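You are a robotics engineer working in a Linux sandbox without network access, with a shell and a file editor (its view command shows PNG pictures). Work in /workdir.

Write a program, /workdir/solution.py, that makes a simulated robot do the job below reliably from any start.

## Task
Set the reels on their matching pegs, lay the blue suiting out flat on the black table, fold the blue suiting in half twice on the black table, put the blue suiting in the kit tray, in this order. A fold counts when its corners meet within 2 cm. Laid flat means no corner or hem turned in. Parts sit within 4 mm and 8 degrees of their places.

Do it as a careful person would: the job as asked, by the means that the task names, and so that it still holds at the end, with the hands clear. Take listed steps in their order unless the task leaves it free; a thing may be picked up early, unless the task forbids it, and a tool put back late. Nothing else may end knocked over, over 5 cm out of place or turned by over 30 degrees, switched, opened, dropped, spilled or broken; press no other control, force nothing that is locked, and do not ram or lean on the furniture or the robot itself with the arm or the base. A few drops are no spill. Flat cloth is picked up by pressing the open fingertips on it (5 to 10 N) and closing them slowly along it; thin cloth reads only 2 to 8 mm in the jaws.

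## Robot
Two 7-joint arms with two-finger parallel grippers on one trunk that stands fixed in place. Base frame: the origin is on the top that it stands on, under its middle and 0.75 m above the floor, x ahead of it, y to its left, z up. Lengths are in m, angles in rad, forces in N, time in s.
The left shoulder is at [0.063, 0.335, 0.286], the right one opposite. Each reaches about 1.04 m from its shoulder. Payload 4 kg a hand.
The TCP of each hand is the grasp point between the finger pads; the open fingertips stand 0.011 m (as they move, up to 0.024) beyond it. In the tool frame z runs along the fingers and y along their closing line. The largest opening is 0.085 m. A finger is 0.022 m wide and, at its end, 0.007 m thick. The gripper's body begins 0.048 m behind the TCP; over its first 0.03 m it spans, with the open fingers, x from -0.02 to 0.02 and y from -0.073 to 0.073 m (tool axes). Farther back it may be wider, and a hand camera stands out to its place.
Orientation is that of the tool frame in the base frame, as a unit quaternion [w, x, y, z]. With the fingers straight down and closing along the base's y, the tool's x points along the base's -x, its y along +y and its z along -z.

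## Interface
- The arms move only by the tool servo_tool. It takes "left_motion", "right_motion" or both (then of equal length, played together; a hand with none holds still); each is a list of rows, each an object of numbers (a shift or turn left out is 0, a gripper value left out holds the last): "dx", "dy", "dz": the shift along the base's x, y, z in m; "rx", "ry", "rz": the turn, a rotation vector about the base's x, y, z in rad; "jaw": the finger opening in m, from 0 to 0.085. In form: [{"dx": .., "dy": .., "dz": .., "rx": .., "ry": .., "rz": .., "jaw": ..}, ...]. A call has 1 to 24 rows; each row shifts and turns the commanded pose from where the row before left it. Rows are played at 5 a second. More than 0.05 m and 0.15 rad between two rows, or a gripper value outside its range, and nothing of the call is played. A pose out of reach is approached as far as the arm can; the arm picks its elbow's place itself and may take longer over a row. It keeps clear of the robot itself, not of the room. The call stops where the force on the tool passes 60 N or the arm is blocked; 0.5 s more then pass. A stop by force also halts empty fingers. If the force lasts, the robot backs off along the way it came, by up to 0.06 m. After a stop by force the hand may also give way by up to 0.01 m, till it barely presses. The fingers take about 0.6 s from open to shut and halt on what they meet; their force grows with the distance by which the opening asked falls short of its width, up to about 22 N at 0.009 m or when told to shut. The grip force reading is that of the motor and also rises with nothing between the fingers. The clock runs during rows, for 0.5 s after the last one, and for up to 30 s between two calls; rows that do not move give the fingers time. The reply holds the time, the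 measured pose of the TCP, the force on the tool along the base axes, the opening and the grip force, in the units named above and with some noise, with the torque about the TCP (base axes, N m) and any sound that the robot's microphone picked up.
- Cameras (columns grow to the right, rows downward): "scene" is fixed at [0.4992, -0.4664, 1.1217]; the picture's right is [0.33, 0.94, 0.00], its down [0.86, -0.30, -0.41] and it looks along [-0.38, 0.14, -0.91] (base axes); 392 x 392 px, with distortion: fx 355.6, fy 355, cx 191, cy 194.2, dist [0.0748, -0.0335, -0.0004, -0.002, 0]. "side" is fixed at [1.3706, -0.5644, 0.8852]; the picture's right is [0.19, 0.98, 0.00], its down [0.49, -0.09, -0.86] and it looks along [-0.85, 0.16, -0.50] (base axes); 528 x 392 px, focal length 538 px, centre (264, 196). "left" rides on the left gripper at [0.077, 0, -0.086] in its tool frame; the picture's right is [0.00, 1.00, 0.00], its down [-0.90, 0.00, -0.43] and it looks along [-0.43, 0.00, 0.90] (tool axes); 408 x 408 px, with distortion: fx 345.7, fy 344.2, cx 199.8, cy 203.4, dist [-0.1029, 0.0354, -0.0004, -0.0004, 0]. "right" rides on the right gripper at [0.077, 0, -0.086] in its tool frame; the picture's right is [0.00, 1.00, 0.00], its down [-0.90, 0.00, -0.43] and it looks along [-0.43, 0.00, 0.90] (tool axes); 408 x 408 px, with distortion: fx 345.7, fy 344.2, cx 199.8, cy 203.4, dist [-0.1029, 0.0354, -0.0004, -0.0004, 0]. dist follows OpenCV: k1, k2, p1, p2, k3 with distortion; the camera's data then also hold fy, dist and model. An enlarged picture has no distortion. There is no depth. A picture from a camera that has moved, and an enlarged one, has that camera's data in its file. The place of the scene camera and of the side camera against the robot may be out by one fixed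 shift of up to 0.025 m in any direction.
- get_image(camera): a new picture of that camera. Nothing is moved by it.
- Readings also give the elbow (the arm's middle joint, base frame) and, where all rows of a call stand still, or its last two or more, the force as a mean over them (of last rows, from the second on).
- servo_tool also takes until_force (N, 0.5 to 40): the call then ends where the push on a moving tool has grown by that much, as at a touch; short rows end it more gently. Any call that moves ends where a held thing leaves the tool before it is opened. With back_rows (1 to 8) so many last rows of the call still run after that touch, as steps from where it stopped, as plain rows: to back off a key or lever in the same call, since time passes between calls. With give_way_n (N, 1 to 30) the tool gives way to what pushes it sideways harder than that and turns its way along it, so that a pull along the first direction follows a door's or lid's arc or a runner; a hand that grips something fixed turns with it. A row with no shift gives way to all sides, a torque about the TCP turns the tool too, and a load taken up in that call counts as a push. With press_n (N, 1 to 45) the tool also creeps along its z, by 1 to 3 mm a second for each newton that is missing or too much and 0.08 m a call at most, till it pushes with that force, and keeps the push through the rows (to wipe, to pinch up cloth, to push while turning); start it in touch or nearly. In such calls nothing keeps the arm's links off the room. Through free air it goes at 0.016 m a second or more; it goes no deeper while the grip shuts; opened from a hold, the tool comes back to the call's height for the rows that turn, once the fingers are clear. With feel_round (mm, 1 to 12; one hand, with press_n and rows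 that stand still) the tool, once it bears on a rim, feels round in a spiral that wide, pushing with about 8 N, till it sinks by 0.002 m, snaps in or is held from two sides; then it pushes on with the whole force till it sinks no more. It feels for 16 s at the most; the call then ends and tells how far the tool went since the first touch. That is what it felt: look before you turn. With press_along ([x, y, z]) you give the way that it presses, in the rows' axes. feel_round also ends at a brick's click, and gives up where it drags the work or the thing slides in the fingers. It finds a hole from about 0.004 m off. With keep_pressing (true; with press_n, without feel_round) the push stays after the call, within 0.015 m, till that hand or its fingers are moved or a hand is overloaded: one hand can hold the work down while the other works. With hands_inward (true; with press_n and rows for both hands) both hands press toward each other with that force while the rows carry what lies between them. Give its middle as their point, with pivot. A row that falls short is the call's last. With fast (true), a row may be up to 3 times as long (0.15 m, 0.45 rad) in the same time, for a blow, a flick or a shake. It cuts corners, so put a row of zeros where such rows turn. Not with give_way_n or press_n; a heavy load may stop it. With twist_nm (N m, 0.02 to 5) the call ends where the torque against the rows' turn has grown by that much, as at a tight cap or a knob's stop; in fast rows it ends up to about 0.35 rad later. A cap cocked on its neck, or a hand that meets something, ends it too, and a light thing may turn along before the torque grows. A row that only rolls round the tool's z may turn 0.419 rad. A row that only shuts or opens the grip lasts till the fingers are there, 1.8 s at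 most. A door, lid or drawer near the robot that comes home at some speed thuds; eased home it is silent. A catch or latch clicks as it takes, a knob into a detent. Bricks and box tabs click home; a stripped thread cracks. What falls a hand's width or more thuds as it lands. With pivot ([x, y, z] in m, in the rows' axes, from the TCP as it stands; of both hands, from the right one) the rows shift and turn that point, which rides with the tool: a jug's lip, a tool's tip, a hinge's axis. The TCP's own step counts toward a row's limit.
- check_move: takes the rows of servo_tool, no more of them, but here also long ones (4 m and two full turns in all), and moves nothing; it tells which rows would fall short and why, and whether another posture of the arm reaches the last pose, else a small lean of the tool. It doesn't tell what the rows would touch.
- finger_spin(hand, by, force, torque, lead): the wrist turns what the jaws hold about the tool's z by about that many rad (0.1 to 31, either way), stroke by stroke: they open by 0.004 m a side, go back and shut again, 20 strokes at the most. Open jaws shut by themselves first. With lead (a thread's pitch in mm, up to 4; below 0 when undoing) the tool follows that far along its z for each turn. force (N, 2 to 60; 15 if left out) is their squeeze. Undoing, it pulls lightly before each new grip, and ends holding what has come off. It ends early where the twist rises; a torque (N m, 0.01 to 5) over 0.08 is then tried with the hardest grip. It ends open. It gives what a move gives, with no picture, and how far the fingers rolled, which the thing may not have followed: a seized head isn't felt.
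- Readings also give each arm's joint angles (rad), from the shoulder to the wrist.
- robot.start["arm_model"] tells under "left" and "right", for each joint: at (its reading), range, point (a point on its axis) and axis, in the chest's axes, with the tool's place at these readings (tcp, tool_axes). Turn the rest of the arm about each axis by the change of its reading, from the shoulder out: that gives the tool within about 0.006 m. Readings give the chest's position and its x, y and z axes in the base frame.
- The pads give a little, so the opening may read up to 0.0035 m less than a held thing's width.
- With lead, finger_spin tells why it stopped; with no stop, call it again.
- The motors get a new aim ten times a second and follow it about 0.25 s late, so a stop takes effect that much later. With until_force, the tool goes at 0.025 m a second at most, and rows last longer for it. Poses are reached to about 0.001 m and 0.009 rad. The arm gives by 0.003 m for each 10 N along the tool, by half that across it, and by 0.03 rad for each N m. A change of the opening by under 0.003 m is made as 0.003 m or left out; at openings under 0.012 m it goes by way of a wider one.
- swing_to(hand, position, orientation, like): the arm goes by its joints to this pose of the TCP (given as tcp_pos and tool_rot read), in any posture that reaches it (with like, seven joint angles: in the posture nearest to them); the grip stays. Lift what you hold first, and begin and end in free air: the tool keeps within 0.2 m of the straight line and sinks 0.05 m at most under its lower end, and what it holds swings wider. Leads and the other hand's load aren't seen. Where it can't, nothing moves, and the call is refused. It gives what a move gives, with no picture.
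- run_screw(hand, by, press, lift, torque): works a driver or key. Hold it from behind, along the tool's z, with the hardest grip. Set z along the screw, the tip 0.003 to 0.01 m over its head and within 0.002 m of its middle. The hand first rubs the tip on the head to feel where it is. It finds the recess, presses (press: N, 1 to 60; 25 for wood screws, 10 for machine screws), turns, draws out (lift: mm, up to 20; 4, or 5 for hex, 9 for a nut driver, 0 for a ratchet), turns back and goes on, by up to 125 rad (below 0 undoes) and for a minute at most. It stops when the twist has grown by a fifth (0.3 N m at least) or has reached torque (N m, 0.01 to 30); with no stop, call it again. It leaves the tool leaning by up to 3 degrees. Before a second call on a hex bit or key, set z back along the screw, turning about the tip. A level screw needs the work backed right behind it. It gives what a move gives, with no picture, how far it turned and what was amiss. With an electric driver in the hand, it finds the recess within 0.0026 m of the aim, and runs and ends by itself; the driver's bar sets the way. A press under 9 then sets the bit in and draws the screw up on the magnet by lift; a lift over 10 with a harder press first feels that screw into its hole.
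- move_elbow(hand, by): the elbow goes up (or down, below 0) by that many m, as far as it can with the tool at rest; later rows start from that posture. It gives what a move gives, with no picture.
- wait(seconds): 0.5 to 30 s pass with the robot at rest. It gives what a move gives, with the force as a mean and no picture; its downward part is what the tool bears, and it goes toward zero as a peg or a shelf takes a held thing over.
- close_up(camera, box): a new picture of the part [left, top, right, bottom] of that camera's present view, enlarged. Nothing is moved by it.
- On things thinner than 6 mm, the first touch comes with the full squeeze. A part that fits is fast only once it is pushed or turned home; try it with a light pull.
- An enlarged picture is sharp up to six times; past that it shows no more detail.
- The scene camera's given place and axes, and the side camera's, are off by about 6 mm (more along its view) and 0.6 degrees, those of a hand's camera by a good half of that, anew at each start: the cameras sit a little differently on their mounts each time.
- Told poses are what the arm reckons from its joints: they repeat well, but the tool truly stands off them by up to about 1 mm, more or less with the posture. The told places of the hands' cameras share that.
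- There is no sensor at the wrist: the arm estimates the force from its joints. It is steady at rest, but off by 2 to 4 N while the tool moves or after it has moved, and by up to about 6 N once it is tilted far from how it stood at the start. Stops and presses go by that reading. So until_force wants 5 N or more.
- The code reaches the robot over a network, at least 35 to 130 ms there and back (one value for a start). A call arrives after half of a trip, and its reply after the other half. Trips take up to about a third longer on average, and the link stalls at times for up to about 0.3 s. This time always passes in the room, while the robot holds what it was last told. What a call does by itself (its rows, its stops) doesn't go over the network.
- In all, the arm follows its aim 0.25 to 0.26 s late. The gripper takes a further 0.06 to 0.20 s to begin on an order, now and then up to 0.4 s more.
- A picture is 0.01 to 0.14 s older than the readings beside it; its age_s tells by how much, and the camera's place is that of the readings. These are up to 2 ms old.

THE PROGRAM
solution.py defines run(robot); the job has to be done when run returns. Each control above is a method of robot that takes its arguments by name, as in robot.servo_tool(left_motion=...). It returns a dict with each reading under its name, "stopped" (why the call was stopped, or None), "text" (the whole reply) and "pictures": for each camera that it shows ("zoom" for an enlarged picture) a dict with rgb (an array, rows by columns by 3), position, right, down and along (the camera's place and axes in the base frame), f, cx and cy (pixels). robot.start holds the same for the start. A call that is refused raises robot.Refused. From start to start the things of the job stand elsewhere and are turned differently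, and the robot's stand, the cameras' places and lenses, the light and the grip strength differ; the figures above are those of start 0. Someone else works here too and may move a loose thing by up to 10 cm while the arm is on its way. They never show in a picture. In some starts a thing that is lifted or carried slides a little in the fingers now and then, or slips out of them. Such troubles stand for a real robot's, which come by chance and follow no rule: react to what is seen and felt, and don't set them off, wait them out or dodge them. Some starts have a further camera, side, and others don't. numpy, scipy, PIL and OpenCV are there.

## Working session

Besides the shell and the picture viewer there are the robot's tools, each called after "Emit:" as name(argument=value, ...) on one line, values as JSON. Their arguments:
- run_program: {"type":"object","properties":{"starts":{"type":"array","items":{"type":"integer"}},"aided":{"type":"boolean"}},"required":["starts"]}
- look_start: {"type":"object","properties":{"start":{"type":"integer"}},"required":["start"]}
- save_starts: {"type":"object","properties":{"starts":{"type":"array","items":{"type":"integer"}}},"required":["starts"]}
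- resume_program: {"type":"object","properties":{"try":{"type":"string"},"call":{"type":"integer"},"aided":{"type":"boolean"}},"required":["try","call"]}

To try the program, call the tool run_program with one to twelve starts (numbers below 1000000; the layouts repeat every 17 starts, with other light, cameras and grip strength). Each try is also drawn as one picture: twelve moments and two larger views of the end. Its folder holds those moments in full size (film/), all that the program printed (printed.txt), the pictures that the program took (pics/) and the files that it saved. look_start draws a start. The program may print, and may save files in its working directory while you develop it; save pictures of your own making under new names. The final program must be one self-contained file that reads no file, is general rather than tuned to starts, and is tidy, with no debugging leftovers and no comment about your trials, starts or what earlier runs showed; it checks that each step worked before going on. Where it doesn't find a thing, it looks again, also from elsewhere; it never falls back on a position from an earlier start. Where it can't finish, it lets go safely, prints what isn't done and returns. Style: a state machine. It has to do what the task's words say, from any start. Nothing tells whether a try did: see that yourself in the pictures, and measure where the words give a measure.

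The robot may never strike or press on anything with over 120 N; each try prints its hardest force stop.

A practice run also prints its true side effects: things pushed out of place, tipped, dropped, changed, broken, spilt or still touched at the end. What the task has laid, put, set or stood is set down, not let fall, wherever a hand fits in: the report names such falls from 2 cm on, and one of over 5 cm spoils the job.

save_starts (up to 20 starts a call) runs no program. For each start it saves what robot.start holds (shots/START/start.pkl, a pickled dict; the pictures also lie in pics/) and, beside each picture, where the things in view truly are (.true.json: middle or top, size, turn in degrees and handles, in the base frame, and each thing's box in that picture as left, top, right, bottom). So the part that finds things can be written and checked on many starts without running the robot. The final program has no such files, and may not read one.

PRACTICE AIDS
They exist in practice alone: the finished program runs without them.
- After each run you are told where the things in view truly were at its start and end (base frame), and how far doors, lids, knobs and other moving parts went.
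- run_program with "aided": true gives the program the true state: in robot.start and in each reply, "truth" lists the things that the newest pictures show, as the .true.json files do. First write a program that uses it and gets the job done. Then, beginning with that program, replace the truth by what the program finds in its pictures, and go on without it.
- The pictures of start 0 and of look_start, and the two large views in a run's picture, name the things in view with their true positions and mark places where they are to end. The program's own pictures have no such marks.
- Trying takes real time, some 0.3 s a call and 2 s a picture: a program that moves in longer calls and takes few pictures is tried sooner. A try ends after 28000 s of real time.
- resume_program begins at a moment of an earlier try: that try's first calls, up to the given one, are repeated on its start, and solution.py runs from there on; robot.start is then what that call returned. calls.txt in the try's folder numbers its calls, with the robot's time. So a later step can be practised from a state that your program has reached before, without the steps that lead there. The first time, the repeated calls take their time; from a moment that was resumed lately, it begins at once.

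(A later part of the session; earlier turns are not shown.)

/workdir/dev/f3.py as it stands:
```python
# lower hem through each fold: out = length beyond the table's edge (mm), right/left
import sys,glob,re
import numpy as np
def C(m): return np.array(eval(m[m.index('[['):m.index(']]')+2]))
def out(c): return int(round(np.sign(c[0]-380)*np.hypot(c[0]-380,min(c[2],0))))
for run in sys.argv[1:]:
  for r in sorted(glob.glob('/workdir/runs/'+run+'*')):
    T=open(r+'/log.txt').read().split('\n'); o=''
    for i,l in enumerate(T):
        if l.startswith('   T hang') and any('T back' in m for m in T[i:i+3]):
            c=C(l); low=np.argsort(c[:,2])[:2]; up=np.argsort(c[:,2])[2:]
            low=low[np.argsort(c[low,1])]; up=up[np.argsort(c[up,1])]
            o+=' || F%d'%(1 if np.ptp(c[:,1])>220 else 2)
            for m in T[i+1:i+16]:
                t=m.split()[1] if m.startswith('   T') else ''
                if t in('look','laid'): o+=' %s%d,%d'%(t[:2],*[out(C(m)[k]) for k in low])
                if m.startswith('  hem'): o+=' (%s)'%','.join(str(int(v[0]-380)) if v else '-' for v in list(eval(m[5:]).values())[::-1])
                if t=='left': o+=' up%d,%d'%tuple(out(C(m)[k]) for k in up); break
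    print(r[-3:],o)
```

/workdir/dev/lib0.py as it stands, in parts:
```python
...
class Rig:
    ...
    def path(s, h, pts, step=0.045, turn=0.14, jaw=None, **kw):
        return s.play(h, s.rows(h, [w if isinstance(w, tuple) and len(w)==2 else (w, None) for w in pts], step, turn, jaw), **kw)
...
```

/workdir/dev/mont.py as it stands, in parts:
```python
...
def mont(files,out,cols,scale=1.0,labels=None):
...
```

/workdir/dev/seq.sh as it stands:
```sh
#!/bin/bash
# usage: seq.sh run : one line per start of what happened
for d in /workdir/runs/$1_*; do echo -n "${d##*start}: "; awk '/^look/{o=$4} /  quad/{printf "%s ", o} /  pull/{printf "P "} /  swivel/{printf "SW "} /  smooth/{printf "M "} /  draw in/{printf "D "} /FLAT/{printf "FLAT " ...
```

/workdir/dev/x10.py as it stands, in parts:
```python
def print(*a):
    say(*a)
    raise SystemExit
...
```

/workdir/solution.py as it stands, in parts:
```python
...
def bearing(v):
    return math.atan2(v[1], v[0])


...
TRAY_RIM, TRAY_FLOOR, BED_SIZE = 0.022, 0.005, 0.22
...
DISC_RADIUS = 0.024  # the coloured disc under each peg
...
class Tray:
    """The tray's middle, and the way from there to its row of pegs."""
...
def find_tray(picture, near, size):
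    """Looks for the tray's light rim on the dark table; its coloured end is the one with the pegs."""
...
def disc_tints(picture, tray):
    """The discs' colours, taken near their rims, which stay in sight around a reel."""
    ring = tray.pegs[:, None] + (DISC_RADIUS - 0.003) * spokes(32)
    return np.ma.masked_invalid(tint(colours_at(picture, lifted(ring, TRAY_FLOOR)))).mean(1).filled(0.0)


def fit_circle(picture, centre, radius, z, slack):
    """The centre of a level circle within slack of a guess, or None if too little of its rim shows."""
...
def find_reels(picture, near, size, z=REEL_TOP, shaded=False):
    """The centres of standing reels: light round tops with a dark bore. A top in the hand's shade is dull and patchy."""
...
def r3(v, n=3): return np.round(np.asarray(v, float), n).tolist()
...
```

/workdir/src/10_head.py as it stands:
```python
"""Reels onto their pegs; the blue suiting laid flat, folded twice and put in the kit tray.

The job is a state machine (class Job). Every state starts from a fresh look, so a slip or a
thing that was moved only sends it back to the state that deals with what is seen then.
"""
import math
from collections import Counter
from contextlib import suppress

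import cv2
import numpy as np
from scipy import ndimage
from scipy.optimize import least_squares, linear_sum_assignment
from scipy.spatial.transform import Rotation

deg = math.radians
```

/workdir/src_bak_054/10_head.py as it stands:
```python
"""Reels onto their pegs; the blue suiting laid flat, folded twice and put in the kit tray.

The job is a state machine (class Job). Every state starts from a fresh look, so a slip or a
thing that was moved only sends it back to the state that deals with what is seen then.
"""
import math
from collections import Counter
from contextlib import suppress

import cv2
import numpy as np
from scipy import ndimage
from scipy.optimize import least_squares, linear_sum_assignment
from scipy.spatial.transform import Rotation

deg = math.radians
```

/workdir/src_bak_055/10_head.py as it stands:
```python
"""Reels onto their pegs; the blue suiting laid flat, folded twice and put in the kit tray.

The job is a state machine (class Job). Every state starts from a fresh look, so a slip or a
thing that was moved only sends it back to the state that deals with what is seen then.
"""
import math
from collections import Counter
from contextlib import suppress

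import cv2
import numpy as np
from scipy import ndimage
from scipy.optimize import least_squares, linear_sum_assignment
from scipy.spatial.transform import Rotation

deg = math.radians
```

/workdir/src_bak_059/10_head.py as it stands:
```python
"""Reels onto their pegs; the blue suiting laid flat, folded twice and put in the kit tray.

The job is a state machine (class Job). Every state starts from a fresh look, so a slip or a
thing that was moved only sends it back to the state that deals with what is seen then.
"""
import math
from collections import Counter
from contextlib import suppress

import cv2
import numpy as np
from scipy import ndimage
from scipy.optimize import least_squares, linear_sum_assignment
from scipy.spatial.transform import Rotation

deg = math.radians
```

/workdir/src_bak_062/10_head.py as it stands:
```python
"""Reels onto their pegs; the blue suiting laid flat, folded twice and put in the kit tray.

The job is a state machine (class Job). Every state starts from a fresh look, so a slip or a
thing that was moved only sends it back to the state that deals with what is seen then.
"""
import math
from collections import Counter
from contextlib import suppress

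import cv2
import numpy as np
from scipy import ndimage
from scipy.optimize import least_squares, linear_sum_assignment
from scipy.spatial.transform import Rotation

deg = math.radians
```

Emit:
run_program(starts=[563,564,565,566,567,568,569,570,571,572,573,574], aided=true)

```text
start 563: the program ran to its end; ended at 706 s after 326 calls; force stops 0; side effects: none; picture: runs/064_start563/film.png
truly, at the start (base frame, m): kit tray middle [0.221, -0.154, 0.02], turned 89.0 degrees; cream thread reel middle [0.292, -0.105, 0.031], turned 89.0 degrees; teal thread reel middle [0.283, -0.21, 0.031], turned 89.0 degrees; orange thread reel middle [0.201, -0.196, 0.031], turned 89.0 degrees; purple thread reel middle [0.21, -0.098, 0.031], turned 89.0 degrees; blue suiting middle [0.09, -0.758, 0.013], its own corners [[0.029, -0.821, 0.004], [0.01, -0.695, 0.014], [0.05, -0.722, 0.02], [0.215, -0.829, 0.0]], 32% lying open; black table top [-0.057, -0.128, 0.0], turned 90.0 degrees; kit tray top [0.252, -0.155, 0.005], turned 89.0 degrees
truly, at the end (base frame, m): kit tray middle [0.222, -0.154, 0.02], turned 89.0 degrees; cream thread reel middle [0.109, -0.236, 0.031], turned 76.0 degrees; teal thread reel middle [0.109, -0.181, 0.031], turned 89.0 degrees; orange thread reel middle [0.11, -0.126, 0.031], turned 89.0 degrees; purple thread reel middle [0.11, -0.071, 0.031], turned 89.0 degrees; blue suiting middle [0.286, -0.535, 0.021], its own corners [[0.298, -0.487, 0.01], [0.268, -0.548, 0.002], [0.249, -0.456, 0.008], [0.277, -0.53, 0.04]], 14% lying open; black table top [-0.057, -0.128, 0.0], turned 90.0 degrees; kit tray top [0.252, -0.155, 0.005], turned 89.0 degrees; small card sheet middle [-0.107, -0.345, 0.0], its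 own corners [[0.025, -0.47, 0.0], [-0.034, -0.179, 0.0], [-0.24, -0.221, 0.001], [-0.18, -0.512, 0.0]], 100% lying open
draw_back: too little of the suiting lies on the table
draw_back: too little of the suiting lies on the table
not done: lay the suiting flat; fold it twice; put it in the tray

start 564: the program ran to its end; ended at 721 s after 364 calls; force stops 0; side effects: none; picture: runs/064_start564/film.png
truly, at the start (base frame, m): kit tray middle [0.226, -0.1, 0.02], turned 172.0 degrees; cream thread reel middle [0.186, -0.024, 0.031], turned 172.0 degrees; teal thread reel middle [0.289, -0.047, 0.031], turned 172.0 degrees; orange thread reel middle [0.264, -0.126, 0.031], turned 172.0 degrees; purple thread reel middle [0.168, -0.104, 0.031], turned 172.0 degrees; blue suiting middle [0.095, -0.826, 0.014], its own corners [[0.005, -0.848, 0.002], [0.021, -0.738, 0.0], [0.055, -0.762, 0.001], [0.211, -0.891, 0.0]], 29% lying open; black table top [-0.057, -0.128, 0.0], turned 90.0 degrees; kit tray top [0.23, -0.07, 0.005], turned 172.0 degrees
truly, at the end (base frame, m): kit tray middle [0.226, -0.1, 0.02], turned 172.0 degrees; cream thread reel middle [0.291, -0.223, 0.031], turned 171.0 degrees; teal thread reel middle [0.237, -0.215, 0.031], turned 169.0 degrees; orange thread reel middle [0.182, -0.206, 0.031], turned 170.0 degrees; purple thread reel middle [0.128, -0.199, 0.031], turned 171.0 degrees; blue suiting middle [0.298, -0.563, 0.002], its own corners [[0.367, -0.41, 0.0], [0.376, -0.706, 0.004], [0.365, -0.711, 0.001], [0.364, -0.42, 0.006]], 52% lying open; black table top [-0.057, -0.128, 0.0], turned 90.0 degrees; kit tray top [0.23, -0.07, 0.005], turned 172.0 degrees
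spread: stopped in row 20 (left hand): the held thing left the tool; the commanded pose is now the measured one
draw_back: too little of the suiting lies on the table
not done: fold it twice; put it in the tray

start 565: the program ran to its end; ended at 709 s after 368 calls; force stops 0; side effects: none; picture: runs/064_start565/film.png
truly, at the start (base frame, m): kit tray middle [0.22, -0.07, 0.02], turned -2.0 degrees; cream thread reel middle [0.268, -0.142, 0.031], turned -2.0 degrees; teal thread reel middle [0.163, -0.131, 0.031], turned -2.0 degrees; orange thread reel middle [0.179, -0.049, 0.031], turned -2.0 degrees; purple thread reel middle [0.277, -0.06, 0.031], turned -2.0 degrees; blue suiting middle [0.092, -0.765, 0.012], its own corners [[0.01, -0.77, 0.0], [0.044, -0.674, 0.0], [0.104, -0.668, 0.036], [0.184, -0.881, 0.0]], 37% lying open; black table top [-0.057, -0.129, 0.0], turned 90.0 degrees; kit tray top [0.219, -0.101, 0.005], turned -2.0 degrees
truly, at the end (base frame, m): kit tray middle [0.22, -0.07, 0.02], turned -2.0 degrees; cream thread reel middle [0.142, 0.044, 0.031], turned -2.0 degrees; teal thread reel middle [0.197, 0.043, 0.031], turned -2.0 degrees; orange thread reel middle [0.251, 0.041, 0.031], turned -2.0 degrees; purple thread reel middle [0.307, 0.039, 0.031], turned -2.0 degrees; blue suiting middle [0.172, -0.604, 0.001], its own corners [[0.283, -0.781, 0.0], [0.346, -0.494, 0.008], [0.064, -0.43, 0.0], [-0.005, -0.717, 0.002]], 100% lying open; black table top [-0.057, -0.129, 0.0], turned 90.0 degrees; kit tray top [0.219, -0.101, 0.005], turned -2.0 degrees; small card sheet middle [-0.107, -0.345, 0.0], its own corners [[0.025, -0.47, 0.0], [-0.034, -0.179, 0.0], [-0.24, -0.221, 0.001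], [-0.18, -0.512, 0.0]], 100% lying open; narrow cloth offcut middle [-0.065, -0.171, 0.001], its own corners [[0.006, -0.225, 0.001], [-0.049, -0.122, 0.002], [-0.132, -0.151, 0.0], [-0.134, -0.205, 0.012]], 100% lying open
not done: fold it twice; put it in the tray

start 566: the program ran to its end; ended at 390 s after 202 calls; force stops 0; side effects: none; picture: runs/064_start566/film.png
truly, at the start (base frame, m): kit tray middle [0.237, -0.073, 0.02], turned 9.0 degrees; cream thread reel middle [0.298, -0.134, 0.031], turned 9.0 degrees; teal thread reel middle [0.193, -0.143, 0.031], turned 9.0 degrees; orange thread reel middle [0.192, -0.06, 0.031], turned 9.0 degrees; purple thread reel middle [0.29, -0.053, 0.031], turned 9.0 degrees; blue suiting middle [0.078, -0.795, 0.015], its own corners [[-0.015, -0.844, 0.019], [0.003, -0.724, 0.018], [0.043, -0.719, 0.0], [0.185, -0.871, 0.0]], 29% lying open; black table top [-0.057, -0.129, 0.0], turned 90.0 degrees; kit tray top [0.242, -0.104, 0.005], turned 9.0 degrees
truly, at the end (base frame, m): kit tray middle [0.238, -0.073, 0.02], turned 9.0 degrees; cream thread reel middle [0.139, 0.024, 0.031], turned 11.0 degrees; teal thread reel middle [0.193, 0.033, 0.031], turned 10.0 degrees; orange thread reel middle [0.248, 0.042, 0.031], turned 14.0 degrees; purple thread reel middle [0.302, 0.051, 0.031], turned 10.0 degrees; blue suiting middle [0.244, -0.105, 0.008], its own corners [[0.331, -0.147, 0.005], [0.329, -0.157, 0.005], [0.332, -0.16, 0.006], [0.322, -0.159, 0.007]], 27% lying open; black table top [-0.057, -0.129, 0.0], turned 90.0 degrees; kit tray top [0.242, -0.103, 0.005], turned 9.0 degrees
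done

start 567: the program ran to its end; ended at 715 s after 341 calls; force stops 0; side effects: none; picture: runs/064_start567/film.png
truly, at the start (base frame, m): kit tray middle [0.183, -0.093, 0.02], turned 179.0 degrees; cream thread reel middle [0.134, -0.022, 0.031], turned 179.0 degrees; teal thread reel middle [0.239, -0.032, 0.031], turned 179.0 degrees; orange thread reel middle [0.224, -0.114, 0.031], turned 179.0 degrees; purple thread reel middle [0.126, -0.104, 0.031], turned 179.0 degrees; blue suiting middle [0.062, -0.809, 0.013], its own corners [[-0.023, -0.846, 0.0], [0.011, -0.722, 0.0], [0.031, -0.721, 0.002], [0.159, -0.913, 0.0]], 33% lying open; black table top [-0.057, -0.228, 0.0], turned 90.0 degrees; kit tray top [0.183, -0.063, 0.005], turned 179.0 degrees
truly, at the end (base frame, m): kit tray middle [0.183, -0.093, 0.02], turned 179.0 degrees; cream thread reel middle [0.262, -0.207, 0.031], turned 171.0 degrees; teal thread reel middle [0.208, -0.205, 0.031], turned 171.0 degrees; orange thread reel middle [0.154, -0.205, 0.031], turned 179.0 degrees; purple thread reel middle [0.098, -0.204, 0.031], turned 178.0 degrees; blue suiting middle [0.299, -0.483, 0.002], its own corners [[0.374, -0.552, 0.001], [0.375, -0.549, 0.0], [0.368, -0.554, 0.001], [0.376, -0.538, 0.001]], 26% lying open; black table top [-0.057, -0.228, 0.0], turned 90.0 degrees; kit tray top [0.183, -0.063, 0.005], turned 179.0 degrees
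not done: fold it twice; put it in the tray

start 568: the program ran to its end; ended at 715 s after 354 calls; force stops 0; side effects: none; picture: runs/064_start568/film.png
truly, at the start (base frame, m): kit tray middle [0.19, -0.018, 0.02], turned -174.0 degrees; cream thread reel middle [0.133, 0.046, 0.031], turned -174.0 degrees; teal thread reel middle [0.238, 0.05, 0.031], turned -174.0 degrees; orange thread reel middle [0.234, -0.033, 0.031], turned -174.0 degrees; purple thread reel middle [0.136, -0.036, 0.031], turned -174.0 degrees; blue suiting middle [0.013, -0.764, 0.014], its own corners [[-0.054, -0.803, 0.0], [-0.077, -0.708, 0.022], [-0.044, -0.712, 0.002], [0.14, -0.829, 0.0]], 29% lying open; black table top [-0.057, -0.129, 0.0], turned 90.0 degrees; kit tray top [0.187, 0.012, 0.005], turned -174.0 degrees
truly, at the end (base frame, m): kit tray middle [0.19, -0.018, 0.02], turned -174.0 degrees; cream thread reel middle [0.284, -0.119, 0.031], turned -173.0 degrees; teal thread reel middle [0.23, -0.126, 0.031], turned -172.0 degrees; orange thread reel middle [0.176, -0.133, 0.031], turned -173.0 degrees; purple thread reel middle [0.12, -0.139, 0.031], turned -173.0 degrees; blue suiting middle [0.186, 0.004, 0.007], its own corners [[0.265, -0.051, 0.007], [0.274, -0.045, 0.006], [0.273, -0.046, 0.006], [0.27, -0.039, 0.005]], 27% lying open; black table top [-0.057, -0.129, 0.0], turned 90.0 degrees; kit tray top [0.187, 0.012, 0.005], turned -174.0 degrees; narrow cloth offcut middle [-0.065, -0.171, 0.001], its own corners [[0.006, -0.225, 0.001], [-0.049, -0.122, 0.002], [-0.132, -0.151, 0.0], [-0.134, -0.205, 0.012]], 100% lying open; large cloth offcut middle [-0.165, -0.124, 0.004], its own corners [[-0.119, -0.205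, 0.011], [-0.08, -0.1, 0.003], [-0.233, -0.014, 0.002], [-0.242, -0.16, 0.001]], 100% lying open; narrow tape roll middle [-0.127, 0.177, 0.004], turned 28.0 degrees
spread: stopped in row 10 (left hand): the held thing left the tool; the commanded pose is now the measured one
draw_back: too little of the suiting lies on the table
survey_tray: the pegs don't show
not done: put it in the tray

start 569: the program ran to its end; ended at 128 s after 135 calls; force stops 0; side effects: none; picture: runs/064_start569/film.png
truly, at the start (base frame, m): kit tray middle [0.21, -0.091, 0.02], turned 165.0 degrees; cream thread reel middle [0.181, -0.01, 0.031], turned 165.0 degrees; teal thread reel middle [0.28, -0.045, 0.031], turned 165.0 degrees; orange thread reel middle [0.246, -0.121, 0.031], turned 165.0 degrees; purple thread reel middle [0.153, -0.088, 0.031], turned 165.0 degrees; blue suiting middle [0.03, -0.778, 0.014], its own corners [[-0.055, -0.815, 0.008], [-0.047, -0.7, 0.02], [-0.013, -0.707, 0.0], [0.145, -0.828, 0.0]], 27% lying open; black table top [-0.057, -0.129, 0.0], turned 90.0 degrees; kit tray top [0.218, -0.061, 0.005], turned 165.0 degrees
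truly, at the end (base frame, m): kit tray middle [0.21, -0.091, 0.02], turned 165.0 degrees; cream thread reel middle [0.181, -0.01, 0.031], turned 165.0 degrees; teal thread reel middle [0.28, -0.045, 0.031], turned 165.0 degrees; orange thread reel middle [0.245, -0.121, 0.031], turned 165.0 degrees; purple thread reel middle [0.153, -0.088, 0.031], turned 165.0 degrees; blue suiting middle [0.03, -0.778, 0.014], its own corners [[-0.055, -0.815, 0.008], [-0.047, -0.7, 0.02], [-0.013, -0.707, 0.0], [0.145, -0.828, 0.0]], 27% lying open; black table top [-0.057, -0.129, 0.0], turned 90.0 degrees; kit tray top [0.218, -0.061, 0.005], turned 165.0 degrees; narrow cloth offcut middle [-0.065, -0.171, 0.001], its own corners [[0.006, -0.225, 0.001], [-0.049, -0.122, 0.002], [-0.132, -0.151, 0.0], [-0.134, -0.205, 0.012]], 100% lying open; curl of ravelled yarn middle [-0.103, -0.197, 0.005], its own corners [[-0.103, -0.209, 0.003], [-0.09, -0.196, 0.001], [-0.099, -0.186, 0.005], [-0.121, -0.195, 0.01]], 100% lying open; frayed cloth sliver middle [-0.109, -0.218, 0.007], its own corners [[-0.097, -0.231, 0.001], [-0.116, -0.2, 0.011], [-0.118, -0.205, 0.011], [-0.106, -0.229, 0.004]], 100% lying open; large cloth offcut middle [-0.165, -0.124, 0.004], its own corners [[-0.119, -0.205, 0.011], [-0.08, -0.1, 0.003], [-0.233, -0.014, 0.002], [-0.242, -0.16, 0.001]], 100% lying open
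survey_tray: the pegs don't show
set_reel: the reel has slid in the fingers
stand_reel_up: a reel is missing
stand_reel_up: a reel is missing
survey_tray: the pegs don't show
stand_reel_up: a reel is missing
stand_reel_up: a reel is missing
survey_tray: the tray isn't where it was
survey_tray: the tray isn't where it was
stand_reel_up: a reel is missing
stand_reel_up: a reel is missing
stand_reel_up: a reel is missing
stand_reel_up: a reel is missing
not done: set the reels on their pegs; lay the suiting flat; fold it twice; put it in the tray

start 570: the program ran to its end; ended at 710 s after 341 calls; force stops 0; side effects: none; picture: runs/064_start570/film.png
truly, at the start (base frame, m): kit tray middle [0.235, -0.069, 0.02], turned -8.0 degrees; cream thread reel middle [0.274, -0.146, 0.031], turned -8.0 degrees; teal thread reel middle [0.171, -0.122, 0.031], turned -8.0 degrees; orange thread reel middle [0.196, -0.043, 0.031], turned -8.0 degrees; purple thread reel middle [0.292, -0.065, 0.031], turned -8.0 degrees; blue suiting middle [0.091, -0.721, 0.015], its own corners [[0.005, -0.743, 0.01], [0.025, -0.647, 0.023], [0.046, -0.659, 0.004], [0.211, -0.792, 0.0]], 28% lying open; black table top [-0.057, -0.129, 0.0], turned 90.0 degrees; kit tray top [0.231, -0.099, 0.005], turned -8.0 degrees
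truly, at the end (base frame, m): kit tray middle [0.235, -0.069, 0.02], turned -8.0 degrees; cream thread reel middle [0.17, 0.055, 0.031], turned -10.0 degrees; teal thread reel middle [0.224, 0.046, 0.031], turned -9.0 degrees; orange thread reel middle [0.278, 0.037, 0.031], turned -10.0 degrees; purple thread reel middle [0.334, 0.029, 0.031], turned -10.0 degrees; blue suiting middle [0.259, -0.5, 0.014], its own corners [[0.282, -0.399, 0.0], [0.258, -0.442, 0.012], [0.268, -0.498, 0.0], [0.259, -0.488, 0.001]], 22% lying open; black table top [-0.057, -0.129, 0.0], turned 90.0 degrees; kit tray top [0.231, -0.099, 0.005], turned -8.0 degrees; small card sheet middle [-0.107, -0.345, 0.0], its own corners [[0.025, -0.47, 0.0], [-0.034, -0.179, 0.0], [-0.24, -0.221, 0.001], [-0.18, -0.512, 0.0]], 100% lying open
spread: stopped in row 24 (left hand): the held thing left the tool; the commanded pose is now the measured one
not done: lay the suiting flat; fold it twice; put it in the tray

start 571: the program ran to its end; ended at 707 s after 348 calls; force stops 0; side effects: none; picture: runs/064_start571/film.png
truly, at the start (base frame, m): kit tray middle [0.232, -0.001, 0.02], turned 5.0 degrees; cream thread reel middle [0.289, -0.066, 0.031], turned 5.0 degrees; teal thread reel middle [0.183, -0.068, 0.031], turned 5.0 degrees; orange thread reel middle [0.189, 0.015, 0.031], turned 5.0 degrees; purple thread reel middle [0.287, 0.016, 0.031], turned 5.0 degrees; blue suiting middle [0.02, -0.748, 0.014], its own corners [[-0.062, -0.771, 0.0], [-0.028, -0.649, 0.0], [-0.01, -0.704, 0.012], [0.107, -0.856, 0.0]], 30% lying open; black table top [-0.057, -0.129, 0.0], turned 90.0 degrees; kit tray top [0.235, -0.032, 0.005], turned 5.0 degrees
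truly, at the end (base frame, m): kit tray middle [0.232, -0.001, 0.02], turned 5.0 degrees; cream thread reel middle [0.14, 0.102, 0.031], turned 6.0 degrees; teal thread reel middle [0.194, 0.108, 0.031], turned 7.0 degrees; orange thread reel middle [0.25, 0.113, 0.031], turned 5.0 degrees; purple thread reel middle [0.303, 0.118, 0.031], turned 7.0 degrees; blue suiting middle [0.207, -0.61, 0.001], its own corners [[0.351, -0.753, 0.0], [0.057, -0.755, 0.0], [0.069, -0.463, 0.007], [0.351, -0.478, 0.011]], 98% lying open; black table top [-0.057, -0.129, 0.0], turned 90.0 degrees; kit tray top [0.235, -0.032, 0.005], turned 5.0 degrees; small card sheet middle [-0.107, -0.345, 0.0], its own corners [[0.025, -0.47, 0.0], [-0.034, -0.179, 0.0], [-0.24, -0.221, 0.001], [-0.18, -0.512, 0.0]], 100% lying open; large card sheet middle [-0.27, -0.354, 0.036], its own corners [[-0.086, -0.502, 0.001], [-0.111, -0.2, 0.005], [-0.486, -0.221, 0.057], [-0.4, -0.52, 0.052]], 100% lying open
not done: lay the suiting flat; fold it twice; put it in the tray

start 572: the program ran to its end; ended at 429 s after 212 calls; force stops 0; side effects: none; picture: runs/064_start572/film.png
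truly, at the start (base frame, m): kit tray middle [0.227, -0.012, 0.02], turned -5.0 degrees; cream thread reel middle [0.271, -0.086, 0.031], turned -5.0 degrees; teal thread reel middle [0.167, -0.07, 0.031], turned -5.0 degrees; orange thread reel middle [0.187, 0.011, 0.031], turned -5.0 degrees; purple thread reel middle [0.284, -0.005, 0.031], turned -5.0 degrees; blue suiting middle [0.1, -0.777, 0.016], its own corners [[0.011, -0.791, 0.001], [0.039, -0.688, 0.0], [0.064, -0.714, 0.003], [0.182, -0.885, 0.003]], 27% lying open; black table top [-0.057, -0.128, 0.0], turned 90.0 degrees; kit tray top [0.225, -0.043, 0.005], turned -5.0 degrees
truly, at the end (base frame, m): kit tray middle [0.227, -0.012, 0.02], turned -4.0 degrees; cream thread reel middle [0.154, 0.106, 0.031], turned -12.0 degrees; teal thread reel middle [0.209, 0.102, 0.031], turned -5.0 degrees; orange thread reel middle [0.263, 0.098, 0.031], turned -5.0 degrees; purple thread reel middle [0.317, 0.094, 0.031], turned -5.0 degrees; blue suiting middle [0.226, -0.048, 0.007], its own corners [[0.302, -0.112, 0.007], [0.297, -0.116, 0.005], [0.295, -0.114, 0.007], [0.301, -0.107, 0.007]], 26% lying open; black table top [-0.057, -0.128, 0.0], turned 90.0 degrees; kit tray top [0.224, -0.043, 0.005], turned -4.0 degrees
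done

start 573: the program ran to its end; ended at 708 s after 332 calls; force stops 0; side effects: none; picture: runs/064_start573/film.png
truly, at the start (base frame, m): kit tray middle [0.235, -0.017, 0.02], turned -169.0 degrees; cream thread reel middle [0.173, 0.042, 0.031], turned -169.0 degrees; teal thread reel middle [0.277, 0.054, 0.031], turned -169.0 degrees; orange thread reel middle [0.28, -0.029, 0.031], turned -169.0 degrees; purple thread reel middle [0.182, -0.039, 0.031], turned -169.0 degrees; blue suiting middle [0.078, -0.797, 0.014], its own corners [[-0.003, -0.819, 0.0], [0.004, -0.716, 0.0], [0.021, -0.757, 0.008], [0.193, -0.855, 0.0]], 28% lying open; black table top [-0.057, -0.128, 0.0], turned 90.0 degrees; kit tray top [0.229, 0.013, 0.005], turned -169.0 degrees
truly, at the end (base frame, m): kit tray middle [0.235, -0.016, 0.02], turned -169.0 degrees; cream thread reel middle [0.338, -0.11, 0.031], turned -168.0 degrees; teal thread reel middle [0.283, -0.121, 0.031], turned -167.0 degrees; orange thread reel middle [0.229, -0.131, 0.031], turned -168.0 degrees; purple thread reel middle [0.176, -0.141, 0.031], turned -168.0 degrees; blue suiting middle [0.283, -0.513, 0.014], its own corners [[0.328, -0.632, 0.0], [0.273, -0.492, 0.001], [0.355, -0.498, 0.022], [0.264, -0.464, 0.0]], 27% lying open; black table top [-0.057, -0.128, 0.0], turned 90.0 degrees; kit tray top [0.23, 0.014, 0.005], turned -169.0 degrees
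spread: stopped in row 15 (left hand): the held thing left the tool; the commanded pose is now the measured one
draw_back: too little of the suiting lies on the table
not done: lay the suiting flat; fold it twice; put it in the tray

start 574: the program ran to its end; ended at 579 s after 297 calls; force stops 0; side effects: none; picture: runs/064_start574/film.png
truly, at the start (base frame, m): kit tray middle [0.204, -0.096, 0.02], turned -172.0 degrees; cream thread reel middle [0.144, -0.034, 0.031], turned -172.0 degrees; teal thread reel middle [0.249, -0.027, 0.031], turned -172.0 degrees; orange thread reel middle [0.248, -0.11, 0.031], turned -172.0 degrees; purple thread reel middle [0.15, -0.116, 0.031], turned -172.0 degrees; blue suiting middle [0.029, -0.827, 0.015], its own corners [[-0.064, -0.821, 0.001], [0.007, -0.726, 0.0], [0.001, -0.757, 0.011], [0.103, -0.94, -0.003]], 28% lying open; kit tray top [0.2, -0.066, 0.005], turned -172.0 degrees
truly, at the end (base frame, m): kit tray middle [0.204, -0.095, 0.02], turned -172.0 degrees; cream thread reel middle [0.301, -0.194, 0.031], turned -165.0 degrees; teal thread reel middle [0.247, -0.203, 0.031], turned -167.0 degrees; orange thread reel middle [0.192, -0.21, 0.031], turned -171.0 degrees; purple thread reel middle [0.138, -0.217, 0.031], turned -171.0 degrees; blue suiting middle [0.198, -0.076, 0.007], its own corners [[0.28, -0.12, 0.01], [0.287, -0.117, 0.009], [0.285, -0.124, 0.006], [0.284, -0.124, 0.005]], 27% lying open; black table top [-0.057, -0.129, 0.0], turned 90.0 degrees; kit tray top [0.2, -0.065, 0.005], turned -172.0 degrees
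done
```

```bash
cd /workdir; sed -i 's|/  draw in/{printf "D "}|/  draw in/{printf "D "} /  aside by/{printf "A "}|' dev/seq.sh; bash dev/seq.sh 064 | cut -c1-900; python3 dev/f2.py 064; python3 dev/f3.py 064; head -qn1 runs/064*/log.txt | tr '\n' ' '
```

```text
563: 0.32 P 0.63 s 0.98 A 0.98 M 0.98 SW 0.97 W 0.98 FLAT R [-7 -4 1] L [2 1 1] pk15 pk21 pk21 pk21 pk21 P 0.29 s 0.42 s <draw_back: too little of the suiting lies on> 0.26 P 0.22 s <draw_back: too little of the suiting lies on> t=706.4
564: 0.29 P 0.89 M D 0.97 W D 0.98 M 0.98 W <spread: stopped in row 20 (left hand): the h> 0.3 P 0.32 s <draw_back: too little of the suiting lies on> 0.21 P 0.2 s 0.66 SW 0.62 s D 0.92 W 0.96 A 0.96 M 0.96 M 0.96 A D 0.97 s 0.98 FLAT t=720.8
565: 0.37 P 0.64 s D 0.85 SW 0.75 s 0.93 W 0.97 W 1.0 A 1.0 A 1.0 A 1.0 A 1.0 A 1.0 A 1.0 A 1.0 A 1.0 A 1.0 A 1.0 A 1.0 A 1.0 A 1.0 A 1.0 A 1.0 A 1.0 A 1.0 A 1.0 A 1.0 A 1.0 A 1.0 A 1.0 A 1.0 A 1.0 A 1.0 A 1.0 A t=709.3
566: 0.29 P 0.56 s 0.98 FLAT R [-8 -3 1] L [-3 -5 1] pk11 pk15 t=389.7
567: 0.33 P 0.84 W 0.94 A 0.93 s 0.98 M 0.98 A 0.98 FLAT R [-15 -11 7] L [1 -16 11] P 0.43 s D 0.76 SW 0.72 s 0.96 A 0.98 M 0.98 A 0.98 FLAT R [-14 -11 1] L [14 -5 6] t=715.0
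568: 0.29 P 0.76 <spread: stopped in row 10 (left hand): the h> 0.22 P 0.34 s <draw_back: too little of the suiting lies on> 0.2 P 0.32 s 0.41 s 0.63 W D 0.97 M 0.97 A 0.97 SW 0.96 s 0.99 FLAT R [-16 -6 1] L [4 -8 2] pk12 <survey_tray: the pegs don't show 712.2> t=714.5
569: <survey_tray: the pegs don't show 10.4> <set_reel: the reel has slid in the fingers 4> <stand_reel_up: a reel is missing 51.7> <stand_reel_up: a reel is missing 58.8> <survey_tray: the pegs don't show 65.4> <stand_reel_up: a reel is missing 75.0> <stand_reel_up: a reel is missing 81.9> <survey_tray: the tray isn't where it was 88.> <survey_tray: the tray isn't where it was 96.> <stand_reel_up: a reel is missing 104.9> <stand_reel_up: a reel is missing 111.1> <stand_reel_up: a reel is missing 118.1> <stand_reel_up: a reel is missing 125.1> t=128.4
570: 0.28 P 0.65 <spread: stopped in row 24 (left hand): the h> 0.23 P 0.34 s D 0.8 s D 0.98 M 0.98 W 0.99 A 0.98 FLAT R [-1 -3 1] L [0 -2 7] D pk10 pk10 pk10 pk10 pk10 P 0.35 s t=710.0
571: 0.3 P 0.84 W 0.94 A 0.94 SW 0.74 s D 0.8 SW 0.82 s 0.93 A 0.94 SW 0.91 s 0.9 s 0.93 A 0.95 SW 0.92 s 0.98 M 0.98 A 0.97 W 0.94 A 0.95 SW 0.93 s t=707.0
572: 0.27 P 0.62 s 0.98 A 0.99 A 0.99 FLAT R [1 1 1] L [8 -4 0] pk11 pk10 t=429.4
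573: 0.28 P 0.51 s 0.87 W 1.0 A 1.0 M 1.0 SW 1.0 A 0.99 FLAT R [-6 -6 1] L [-3 0 1] pk13 pk14 pk14 pk14 pk14 P 0.24 <spread: stopped in row 15 (left hand): the h> 0.22 P 0.4 s <draw_back: too little of the suiting lies on> 0.21 P 0.29 s t=707.7
574: 0.28 P 0.44 s D 0.61 SW 0.62 s D 0.96 M 0.96 M 0.96 SW 0.96 W 0.98 FLAT R [-11 -6 1] L [2 -7 -1] D pk11 pk8 t=579.2
563 f1 (-4,7)(1,-2) st(-4,9) gr(-3,8)(3,-3) ha(-17,-8,7) ba(-8,-8,-8) lo(-8,-8) pa(-8,-9)(-1,-3) up(-3,-7) max 15 top 0.013 | tray 21 top 0.031
566 f1 (-3,8)(-5,3) st(-3,9) gr(-4,10)(-4,5) ha(-19,10,-7) ba(3,9,0) lo(3,9) pa(2,8)(-8,3) up(-2,-5) max 11 top 0.019 | tray 15 top 0.021
568 f1 (-6,16)(-8,-4) st(-6,17) gr(-6,16)(-7,-3) ha(-27,8,-7) ba(0,8,-1) lo(0,8) pa(0,9)(-8,-3) up(-2,-5) max 12 top 0.014 | tray 13 top 0.017
570 f1 (-3,1)(-2,0) st(-2,1) gr(-2,1)(-2,-1) ha(-20,-5,-2) ba(1,-2,-1) lo(1,-2) pa(0,-2)(-6,-3) up(2,6) max 10 top 0.014 | tray 10 top 0.033
572 f1 (1,-1)(-4,-8) st(0,0) gr(0,0)(-1,-8) ha(-18,-4,5) ba(-4,-3,-1) lo(-4,-3) pa(-3,-3)(-5,-8) up(1,4) max 11 top 0.014 | tray 10 top 0.017
573 f1 (-6,6)(0,3) st(-6,7) gr(-7,7)(1,4) ha(-6,-10,2) ba(-2,-13,-1) lo(-2,-13) pa(-5,-13)(1,5) up(-2,0) max 13 top 0.018 | tray 14 top 0.03
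574 f1 (-6,11)(-7,-2) st(-5,11) gr(-5,12)(-5,-1) ha(-15,8,-3) ba(0,2,-1) lo(1,2) pa(0,2)(-7,0) up(3,7) max 11 top 0.013 | tray 8 top 0.016
563  || F1 (-21,-22) lo-16,-23 la-5,-23 up-13,-22 || F2 (-18,-24) lo-22,-14 la-15,-8 up-14,-13
564  || F1 (14,11) lo15,12 (-7,-13) lo-7,-13 la-4,-13 up-15,-16
565 
566  || F1 (8,2) lo13,2 (-6,-11) lo-2,-11 la5,-12 up-3,-15 || F2 (-23,-23) lo-24,-21 la-20,-18 up-17,-25
567  || F1 (-10,-37) lo-5,-40 la4,-42 up-11,-41 || F1 (-7,-40) lo-5,-44 la8,-50 up-6,-36 || F2 (14,5) lo30,32 (15,5) lo30,31 (-8,-11) lo-7,-6 la-5,-5 up-12,-4
568  || F1 (8,-19) lo11,-18 (-4,-26) lo-2,-29 la9,-31 up-7,-27 || F2 (-21,-20) lo-21,-21 la-20,-21 up-26,-18
569 
570  || F1 (-20,-25) lo-21,-22 la-15,-23 up-16,-24 || F2 (-1,1) lo-3,-4 la-1,-1 up0,5
571 
572  || F1 (-25,-29) lo-24,-31 la-20,-31 up-19,-23 || F2 (-20,-12) lo-24,-20 la-21,-17 up-21,-16
573  || F1 (-8,-2) lo-4,-4 la-2,-5 up-7,-8 || F2 (-9,-18) lo-10,-8 la-9,-5 up-9,-8
574  || F1 (12,5) lo16,9 (-14,-28) lo-12,-26 la-3,-30 up-14,-25 || F2 (-11,-6) lo-13,-12 la-11,-11 up-10,-4
hold 0.062 hold 0.062 hold 0.05 hold 0.062 hold 0.062 hold 0.05 hold 0.05 hold 0.05 hold 0.062 hold 0.062 hold 0.05 hold 0.05 
```

```bash
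cd /workdir
cat > /tmp/v.py <<'E'
import sys,pickle
sys.path.insert(0,'/workdir/dev')
from tc import *
L=pickle.load(open('/workdir/runs/064_start569/log.pkl','rb'))
print([(e['cam'],e['n']) for e in L[:14]])
M=pickle.load(open('/workdir/runs/064_start568/log.pkl','rb'))
ims=[np.ascontiguousarray(e['pic']['rgb'][...,::-1]) for e in L[1:4]+L[7:10]+M[-3:]]
mont(ims,'/workdir/view/a.png',3,1.0,['']*9)
E
python3 /tmp/v.py; head -12 runs/064_start569/log.txt | cut -c1-200
```

```text
[('scene', 1), ('left', 3), ('left', 5), ('left', 7), ('scene', 9), ('left', 12), ('left', 14), ('left', 16), ('left', 19), ('left', 25), ('left', 31), ('left', 37), ('left', 39), ('left', 42)]
hold 0.05
survey_tray: the pegs don't show 10.4
   T trouble [[-55, -815, 8], [-47, -700, 20], [-13, -707, 0], [145, -828, 0]] open 0.27 top 0.047 
set_reel: the reel has slid in the fingers 40.6
   T trouble [[-55, -815, 8], [-47, -700, 20], [-13, -707, 0], [145, -828, 0]] open 0.27 top 0.047 
stand_reel_up: a reel is missing 51.7
   T trouble [[-55, -815, 8], [-47, -700, 20], [-13, -707, 0], [145, -828, 0]] open 0.27 top 0.047 
stand_reel_up: a reel is missing 58.8
   T trouble [[-55, -815, 8], [-47, -700, 20], [-13, -707, 0], [145, -828, 0]] open 0.27 top 0.047 
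survey_tray: the pegs don't show 65.4
   T trouble [[-55, -815, 8], [-47, -700, 20], [-13, -707, 0], [145, -828, 0]] open 0.27 top 0.047 
stand_reel_up: a reel is missing 75.0
```

View /workdir/view/a.png

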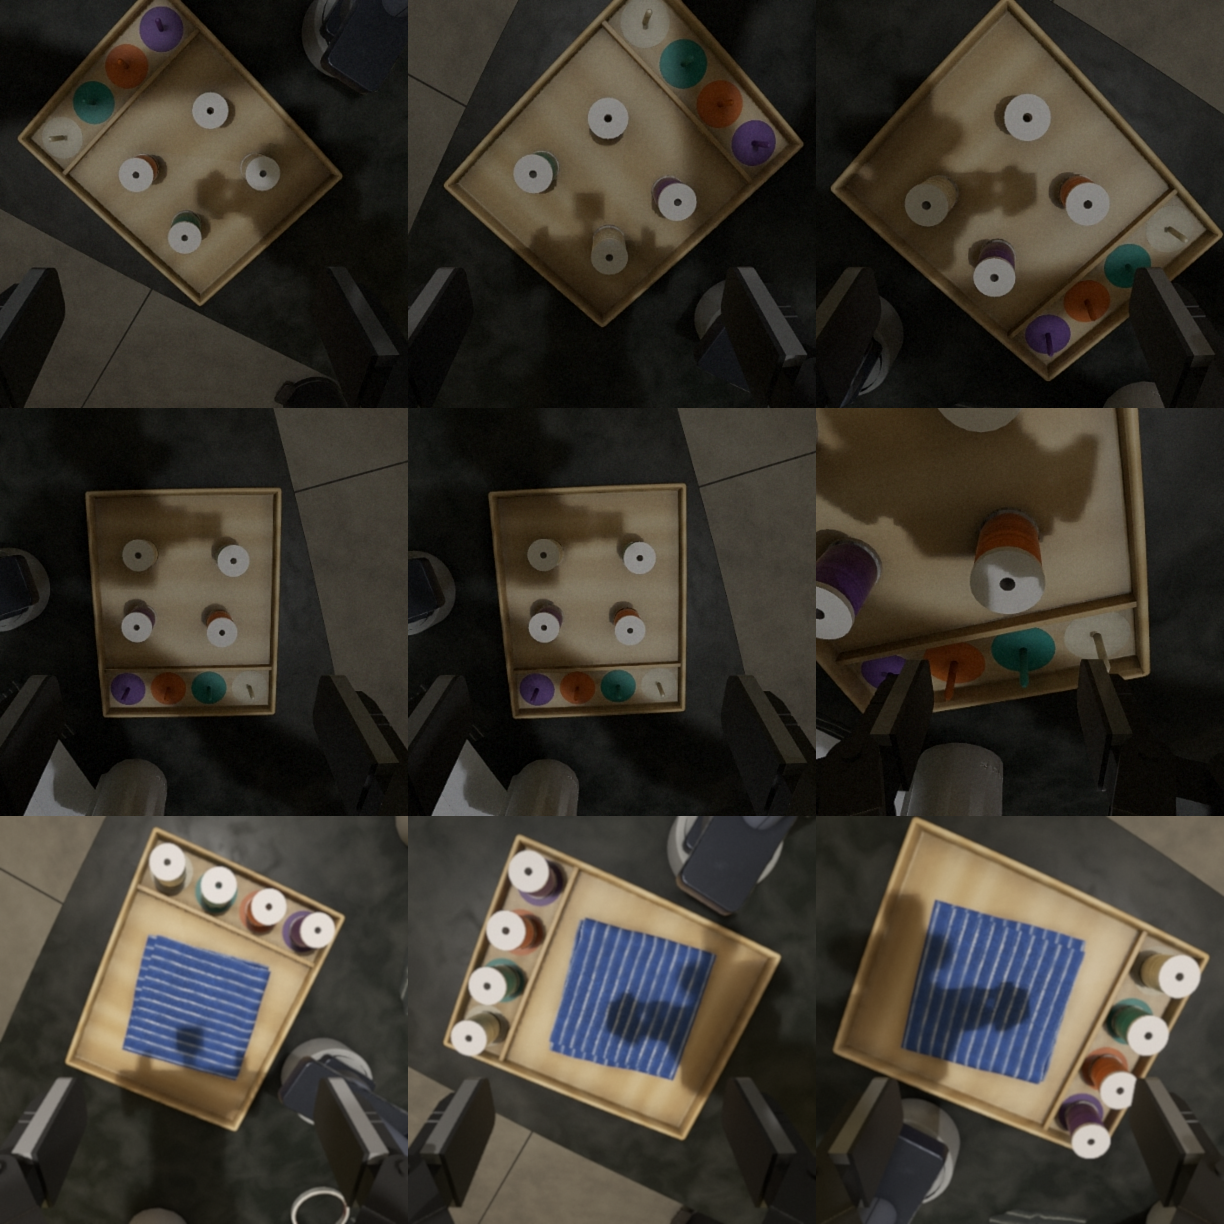

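```bash
cd /workdir; cat > /tmp/t.py <<'E'
import sys,pickle; sys.path.insert(0,'/workdir'); sys.path.insert(0,'/workdir/dev')
from solution import *
L=pickle.load(open('/workdir/runs/064_start569/log.pkl','rb'))
M=pickle.load(open('/workdir/runs/064_start568/log.pkl','rb'))
for e in L[:20]+M[-3:]:
    t={x['name']:x for x in e['truth']}
    c=np.array(t['kit tray']['middle'][:2]) if 'kit tray' in t else None
    if c is None: continue
    p=e['pic']; T=find_tray(p,c,0.6)
    print(e['cam'],e['n'],None if T is None else (r3((T.centre-c)*1000,0),round(math.degrees(bearing(T.out)))),round(t['kit tray']['turn_deg']) if 'turn_deg' in t['kit tray'] else '', 'reels',len(find_reels(p,c,0.56)),
      'discs',None if T is None else [fit_circle(p,q,DISC_RADIUS,TRAY_FLOOR,0.005) is not None for q in T.pegs], None if T is None else [r3(np.ptp(disc_tints(p,Tray(T.centre,bearing(T.out)+a)),axis=0).sum(),2) for a in (0,math.pi)])
print(t['kit tray'])
E
python3 /tmp/t.py
```

```text
Traceback (most recent call last):
  File "/tmp/t.py", line 7, in <module>
    c=np.array(t['kit tray']['middle'][:2]) if 'kit tray' in t else None
               ~~~~~~~~~~~~~^^^^^^^^^^
KeyError: 'middle'
```

```bash
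cd /workdir; python3 - <<'E'
import pickle
L=pickle.load(open('/workdir/runs/064_start569/log.pkl','rb'))
print([t for t in L[1]['truth'] if 'tray' in t['name'] or 'cream' in t['name']])
E
cat dev/rl.py | head -40
```

```text
[{'name': 'kit tray', 'centre': [0.21, -0.091, 0.02], 'size': [0.23, 0.29, 0.04], 'yaw': 165.0, 'tilt': 0, 'foot_top_z': [0.0, 0.04]}, {'name': 'cream thread reel', 'centre': [0.181, -0.01, 0.031], 'size': [0.035, 0.035, 0.052], 'yaw': 165.0, 'tilt': 0, 'foot_top_z': [0.005, 0.057]}, {'name': 'kit tray', 'top': [0.218, -0.061, 0.005], 'size': [0.22, 0.219], 'yaw': 165.0}]
import sys,pickle,glob,re
src=''.join(open(f).read() for f in sorted(glob.glob('/workdir/src/*.py')))
exec(src)
from collections import Counter
n=Counter()
for run in sys.argv[1:]:
  for r in sorted(glob.glob('/workdir/runs/'+run+'*')):
    L=pickle.load(open(r+'/log.pkl','rb'))
    for k,e in enumerate(L):
        if e['cam']=='left' and e['tcp']['left'][0][2]>0.2 and e['truth']:
            R=[np.array(t['centre'][:2]) for t in e['truth'] if 'reel' in t['name'] and 'centre' in t]
            c=[t['centre'][:2] for t in e['truth'] if t['name']=='kit tray' and 'centre' in t]
            if not c: continue
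            F=find_reels(e['pic'],c[0],0.56)
            miss=sum(all(np.linalg.norm(f-q)>0.012 for f in F) for q in R); false=sum(all(np.linalg.norm(f-q)>0.012 for q in R) for f in F)
            n['reels']+=len(R); n['miss']+=miss; n['false']+=false
            if miss or false: print(r[-3:],k,'m%d f%d'%(miss,false),end='; ')
print(n)
```

```bash
cd /workdir; sed -i "s/t={x\['name'\]:x for x in e\['truth'\]}/t={x['name']:x for x in e['truth'] if 'centre' in x}/; s/\['middle'\]/['centre']/; s/turn_deg/yaw/g" /tmp/t.py; python3 /tmp/t.py
```

```text
scene 1 ([9.0, 27.0], -106) 165 reels 0 discs [False, True, False, True] [1.53, 0.09]
left 3 ([0.0, -3.0], -106) 165 reels 4 discs [True, True, True, True] [1.59, 0.3]
left 5 ([3.0, 9.0], -106) 165 reels 4 discs [False, False, False, False] [1.44, 0.22]
left 7 ([-6.0, 6.0], -106) 165 reels 4 discs [True, True, True, True] [1.53, 0.3]
scene 9 ([9.0, 27.0], -106) 165 reels 0 discs [False, True, False, True] [1.54, 0.21]
left 12 ([0.0, -6.0], -106) 165 reels 4 discs [True, True, True, True] [1.96, 0.03]
left 14 ([-9.0, -0.0], -106) 165 reels 4 discs [True, True, True, False] [1.8, 0.37]
left 16 ([-6.0, 3.0], -106) 165 reels 4 discs [True, True, True, True] [1.92, 0.35]
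left 19 ([-6.0, 3.0], -106) 165 reels 4 discs [True, True, True, True] [1.94, 0.36]
left 25 None 165 reels 1 discs None None
left 31 None 165 reels 0 discs None None
left 37 ([12.0, -36.0], 164) 165 reels 2 discs [False, True, False, True] [1.0, 0.11]
left 39 ([12.0, -36.0], 164) 165 reels 2 discs [False, False, False, True] [1.01, 0.12]
left 42 ([12.0, -36.0], 164) 165 reels 2 discs [False, True, False, True] [1.01, 0.12]
left 45 ([12.0, -36.0], 164) 165 reels 2 discs [False, False, True, True] [1.03, 0.1]
left 47 ([12.0, -36.0], 164) 165 reels 2 discs [False, False, False, True] [1.02, 0.11]
left 50 ([12.0, -36.0], 164) 165 reels 2 discs [False, False, False, True] [1.01, 0.15]
left 53 ([12.0, -36.0], 164) 165 reels 2 discs [False, False, False, True] [1.02, 0.1]
left 55 ([12.0, -36.0], 164) 165 reels 2 discs [False, False, False, True] [1.03, 0.1]
left 58 ([12.0, -36.0], 164) 165 reels 2 discs [False, False, True, True] [1.02, 0.12]
left 348 ([0.0, -0.0], -84) -174 reels 4 discs [True, False, False, False] [0.52, 0.49]
left 350 ([3.0, -0.0], -84) -174 reels 4 discs [True, True, True, True] [0.62, 0.36]
left 353 ([0.0, -3.0], -84) -174 reels 4 discs [True, True, False, False] [0.91, 0.42]
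{'name': 'kit tray', 'centre': [0.19, -0.018, 0.02], 'size': [0.23, 0.29, 0.04], 'yaw': -174.0, 'tilt': 0, 'foot_top_z': [0.0, 0.04]}
```

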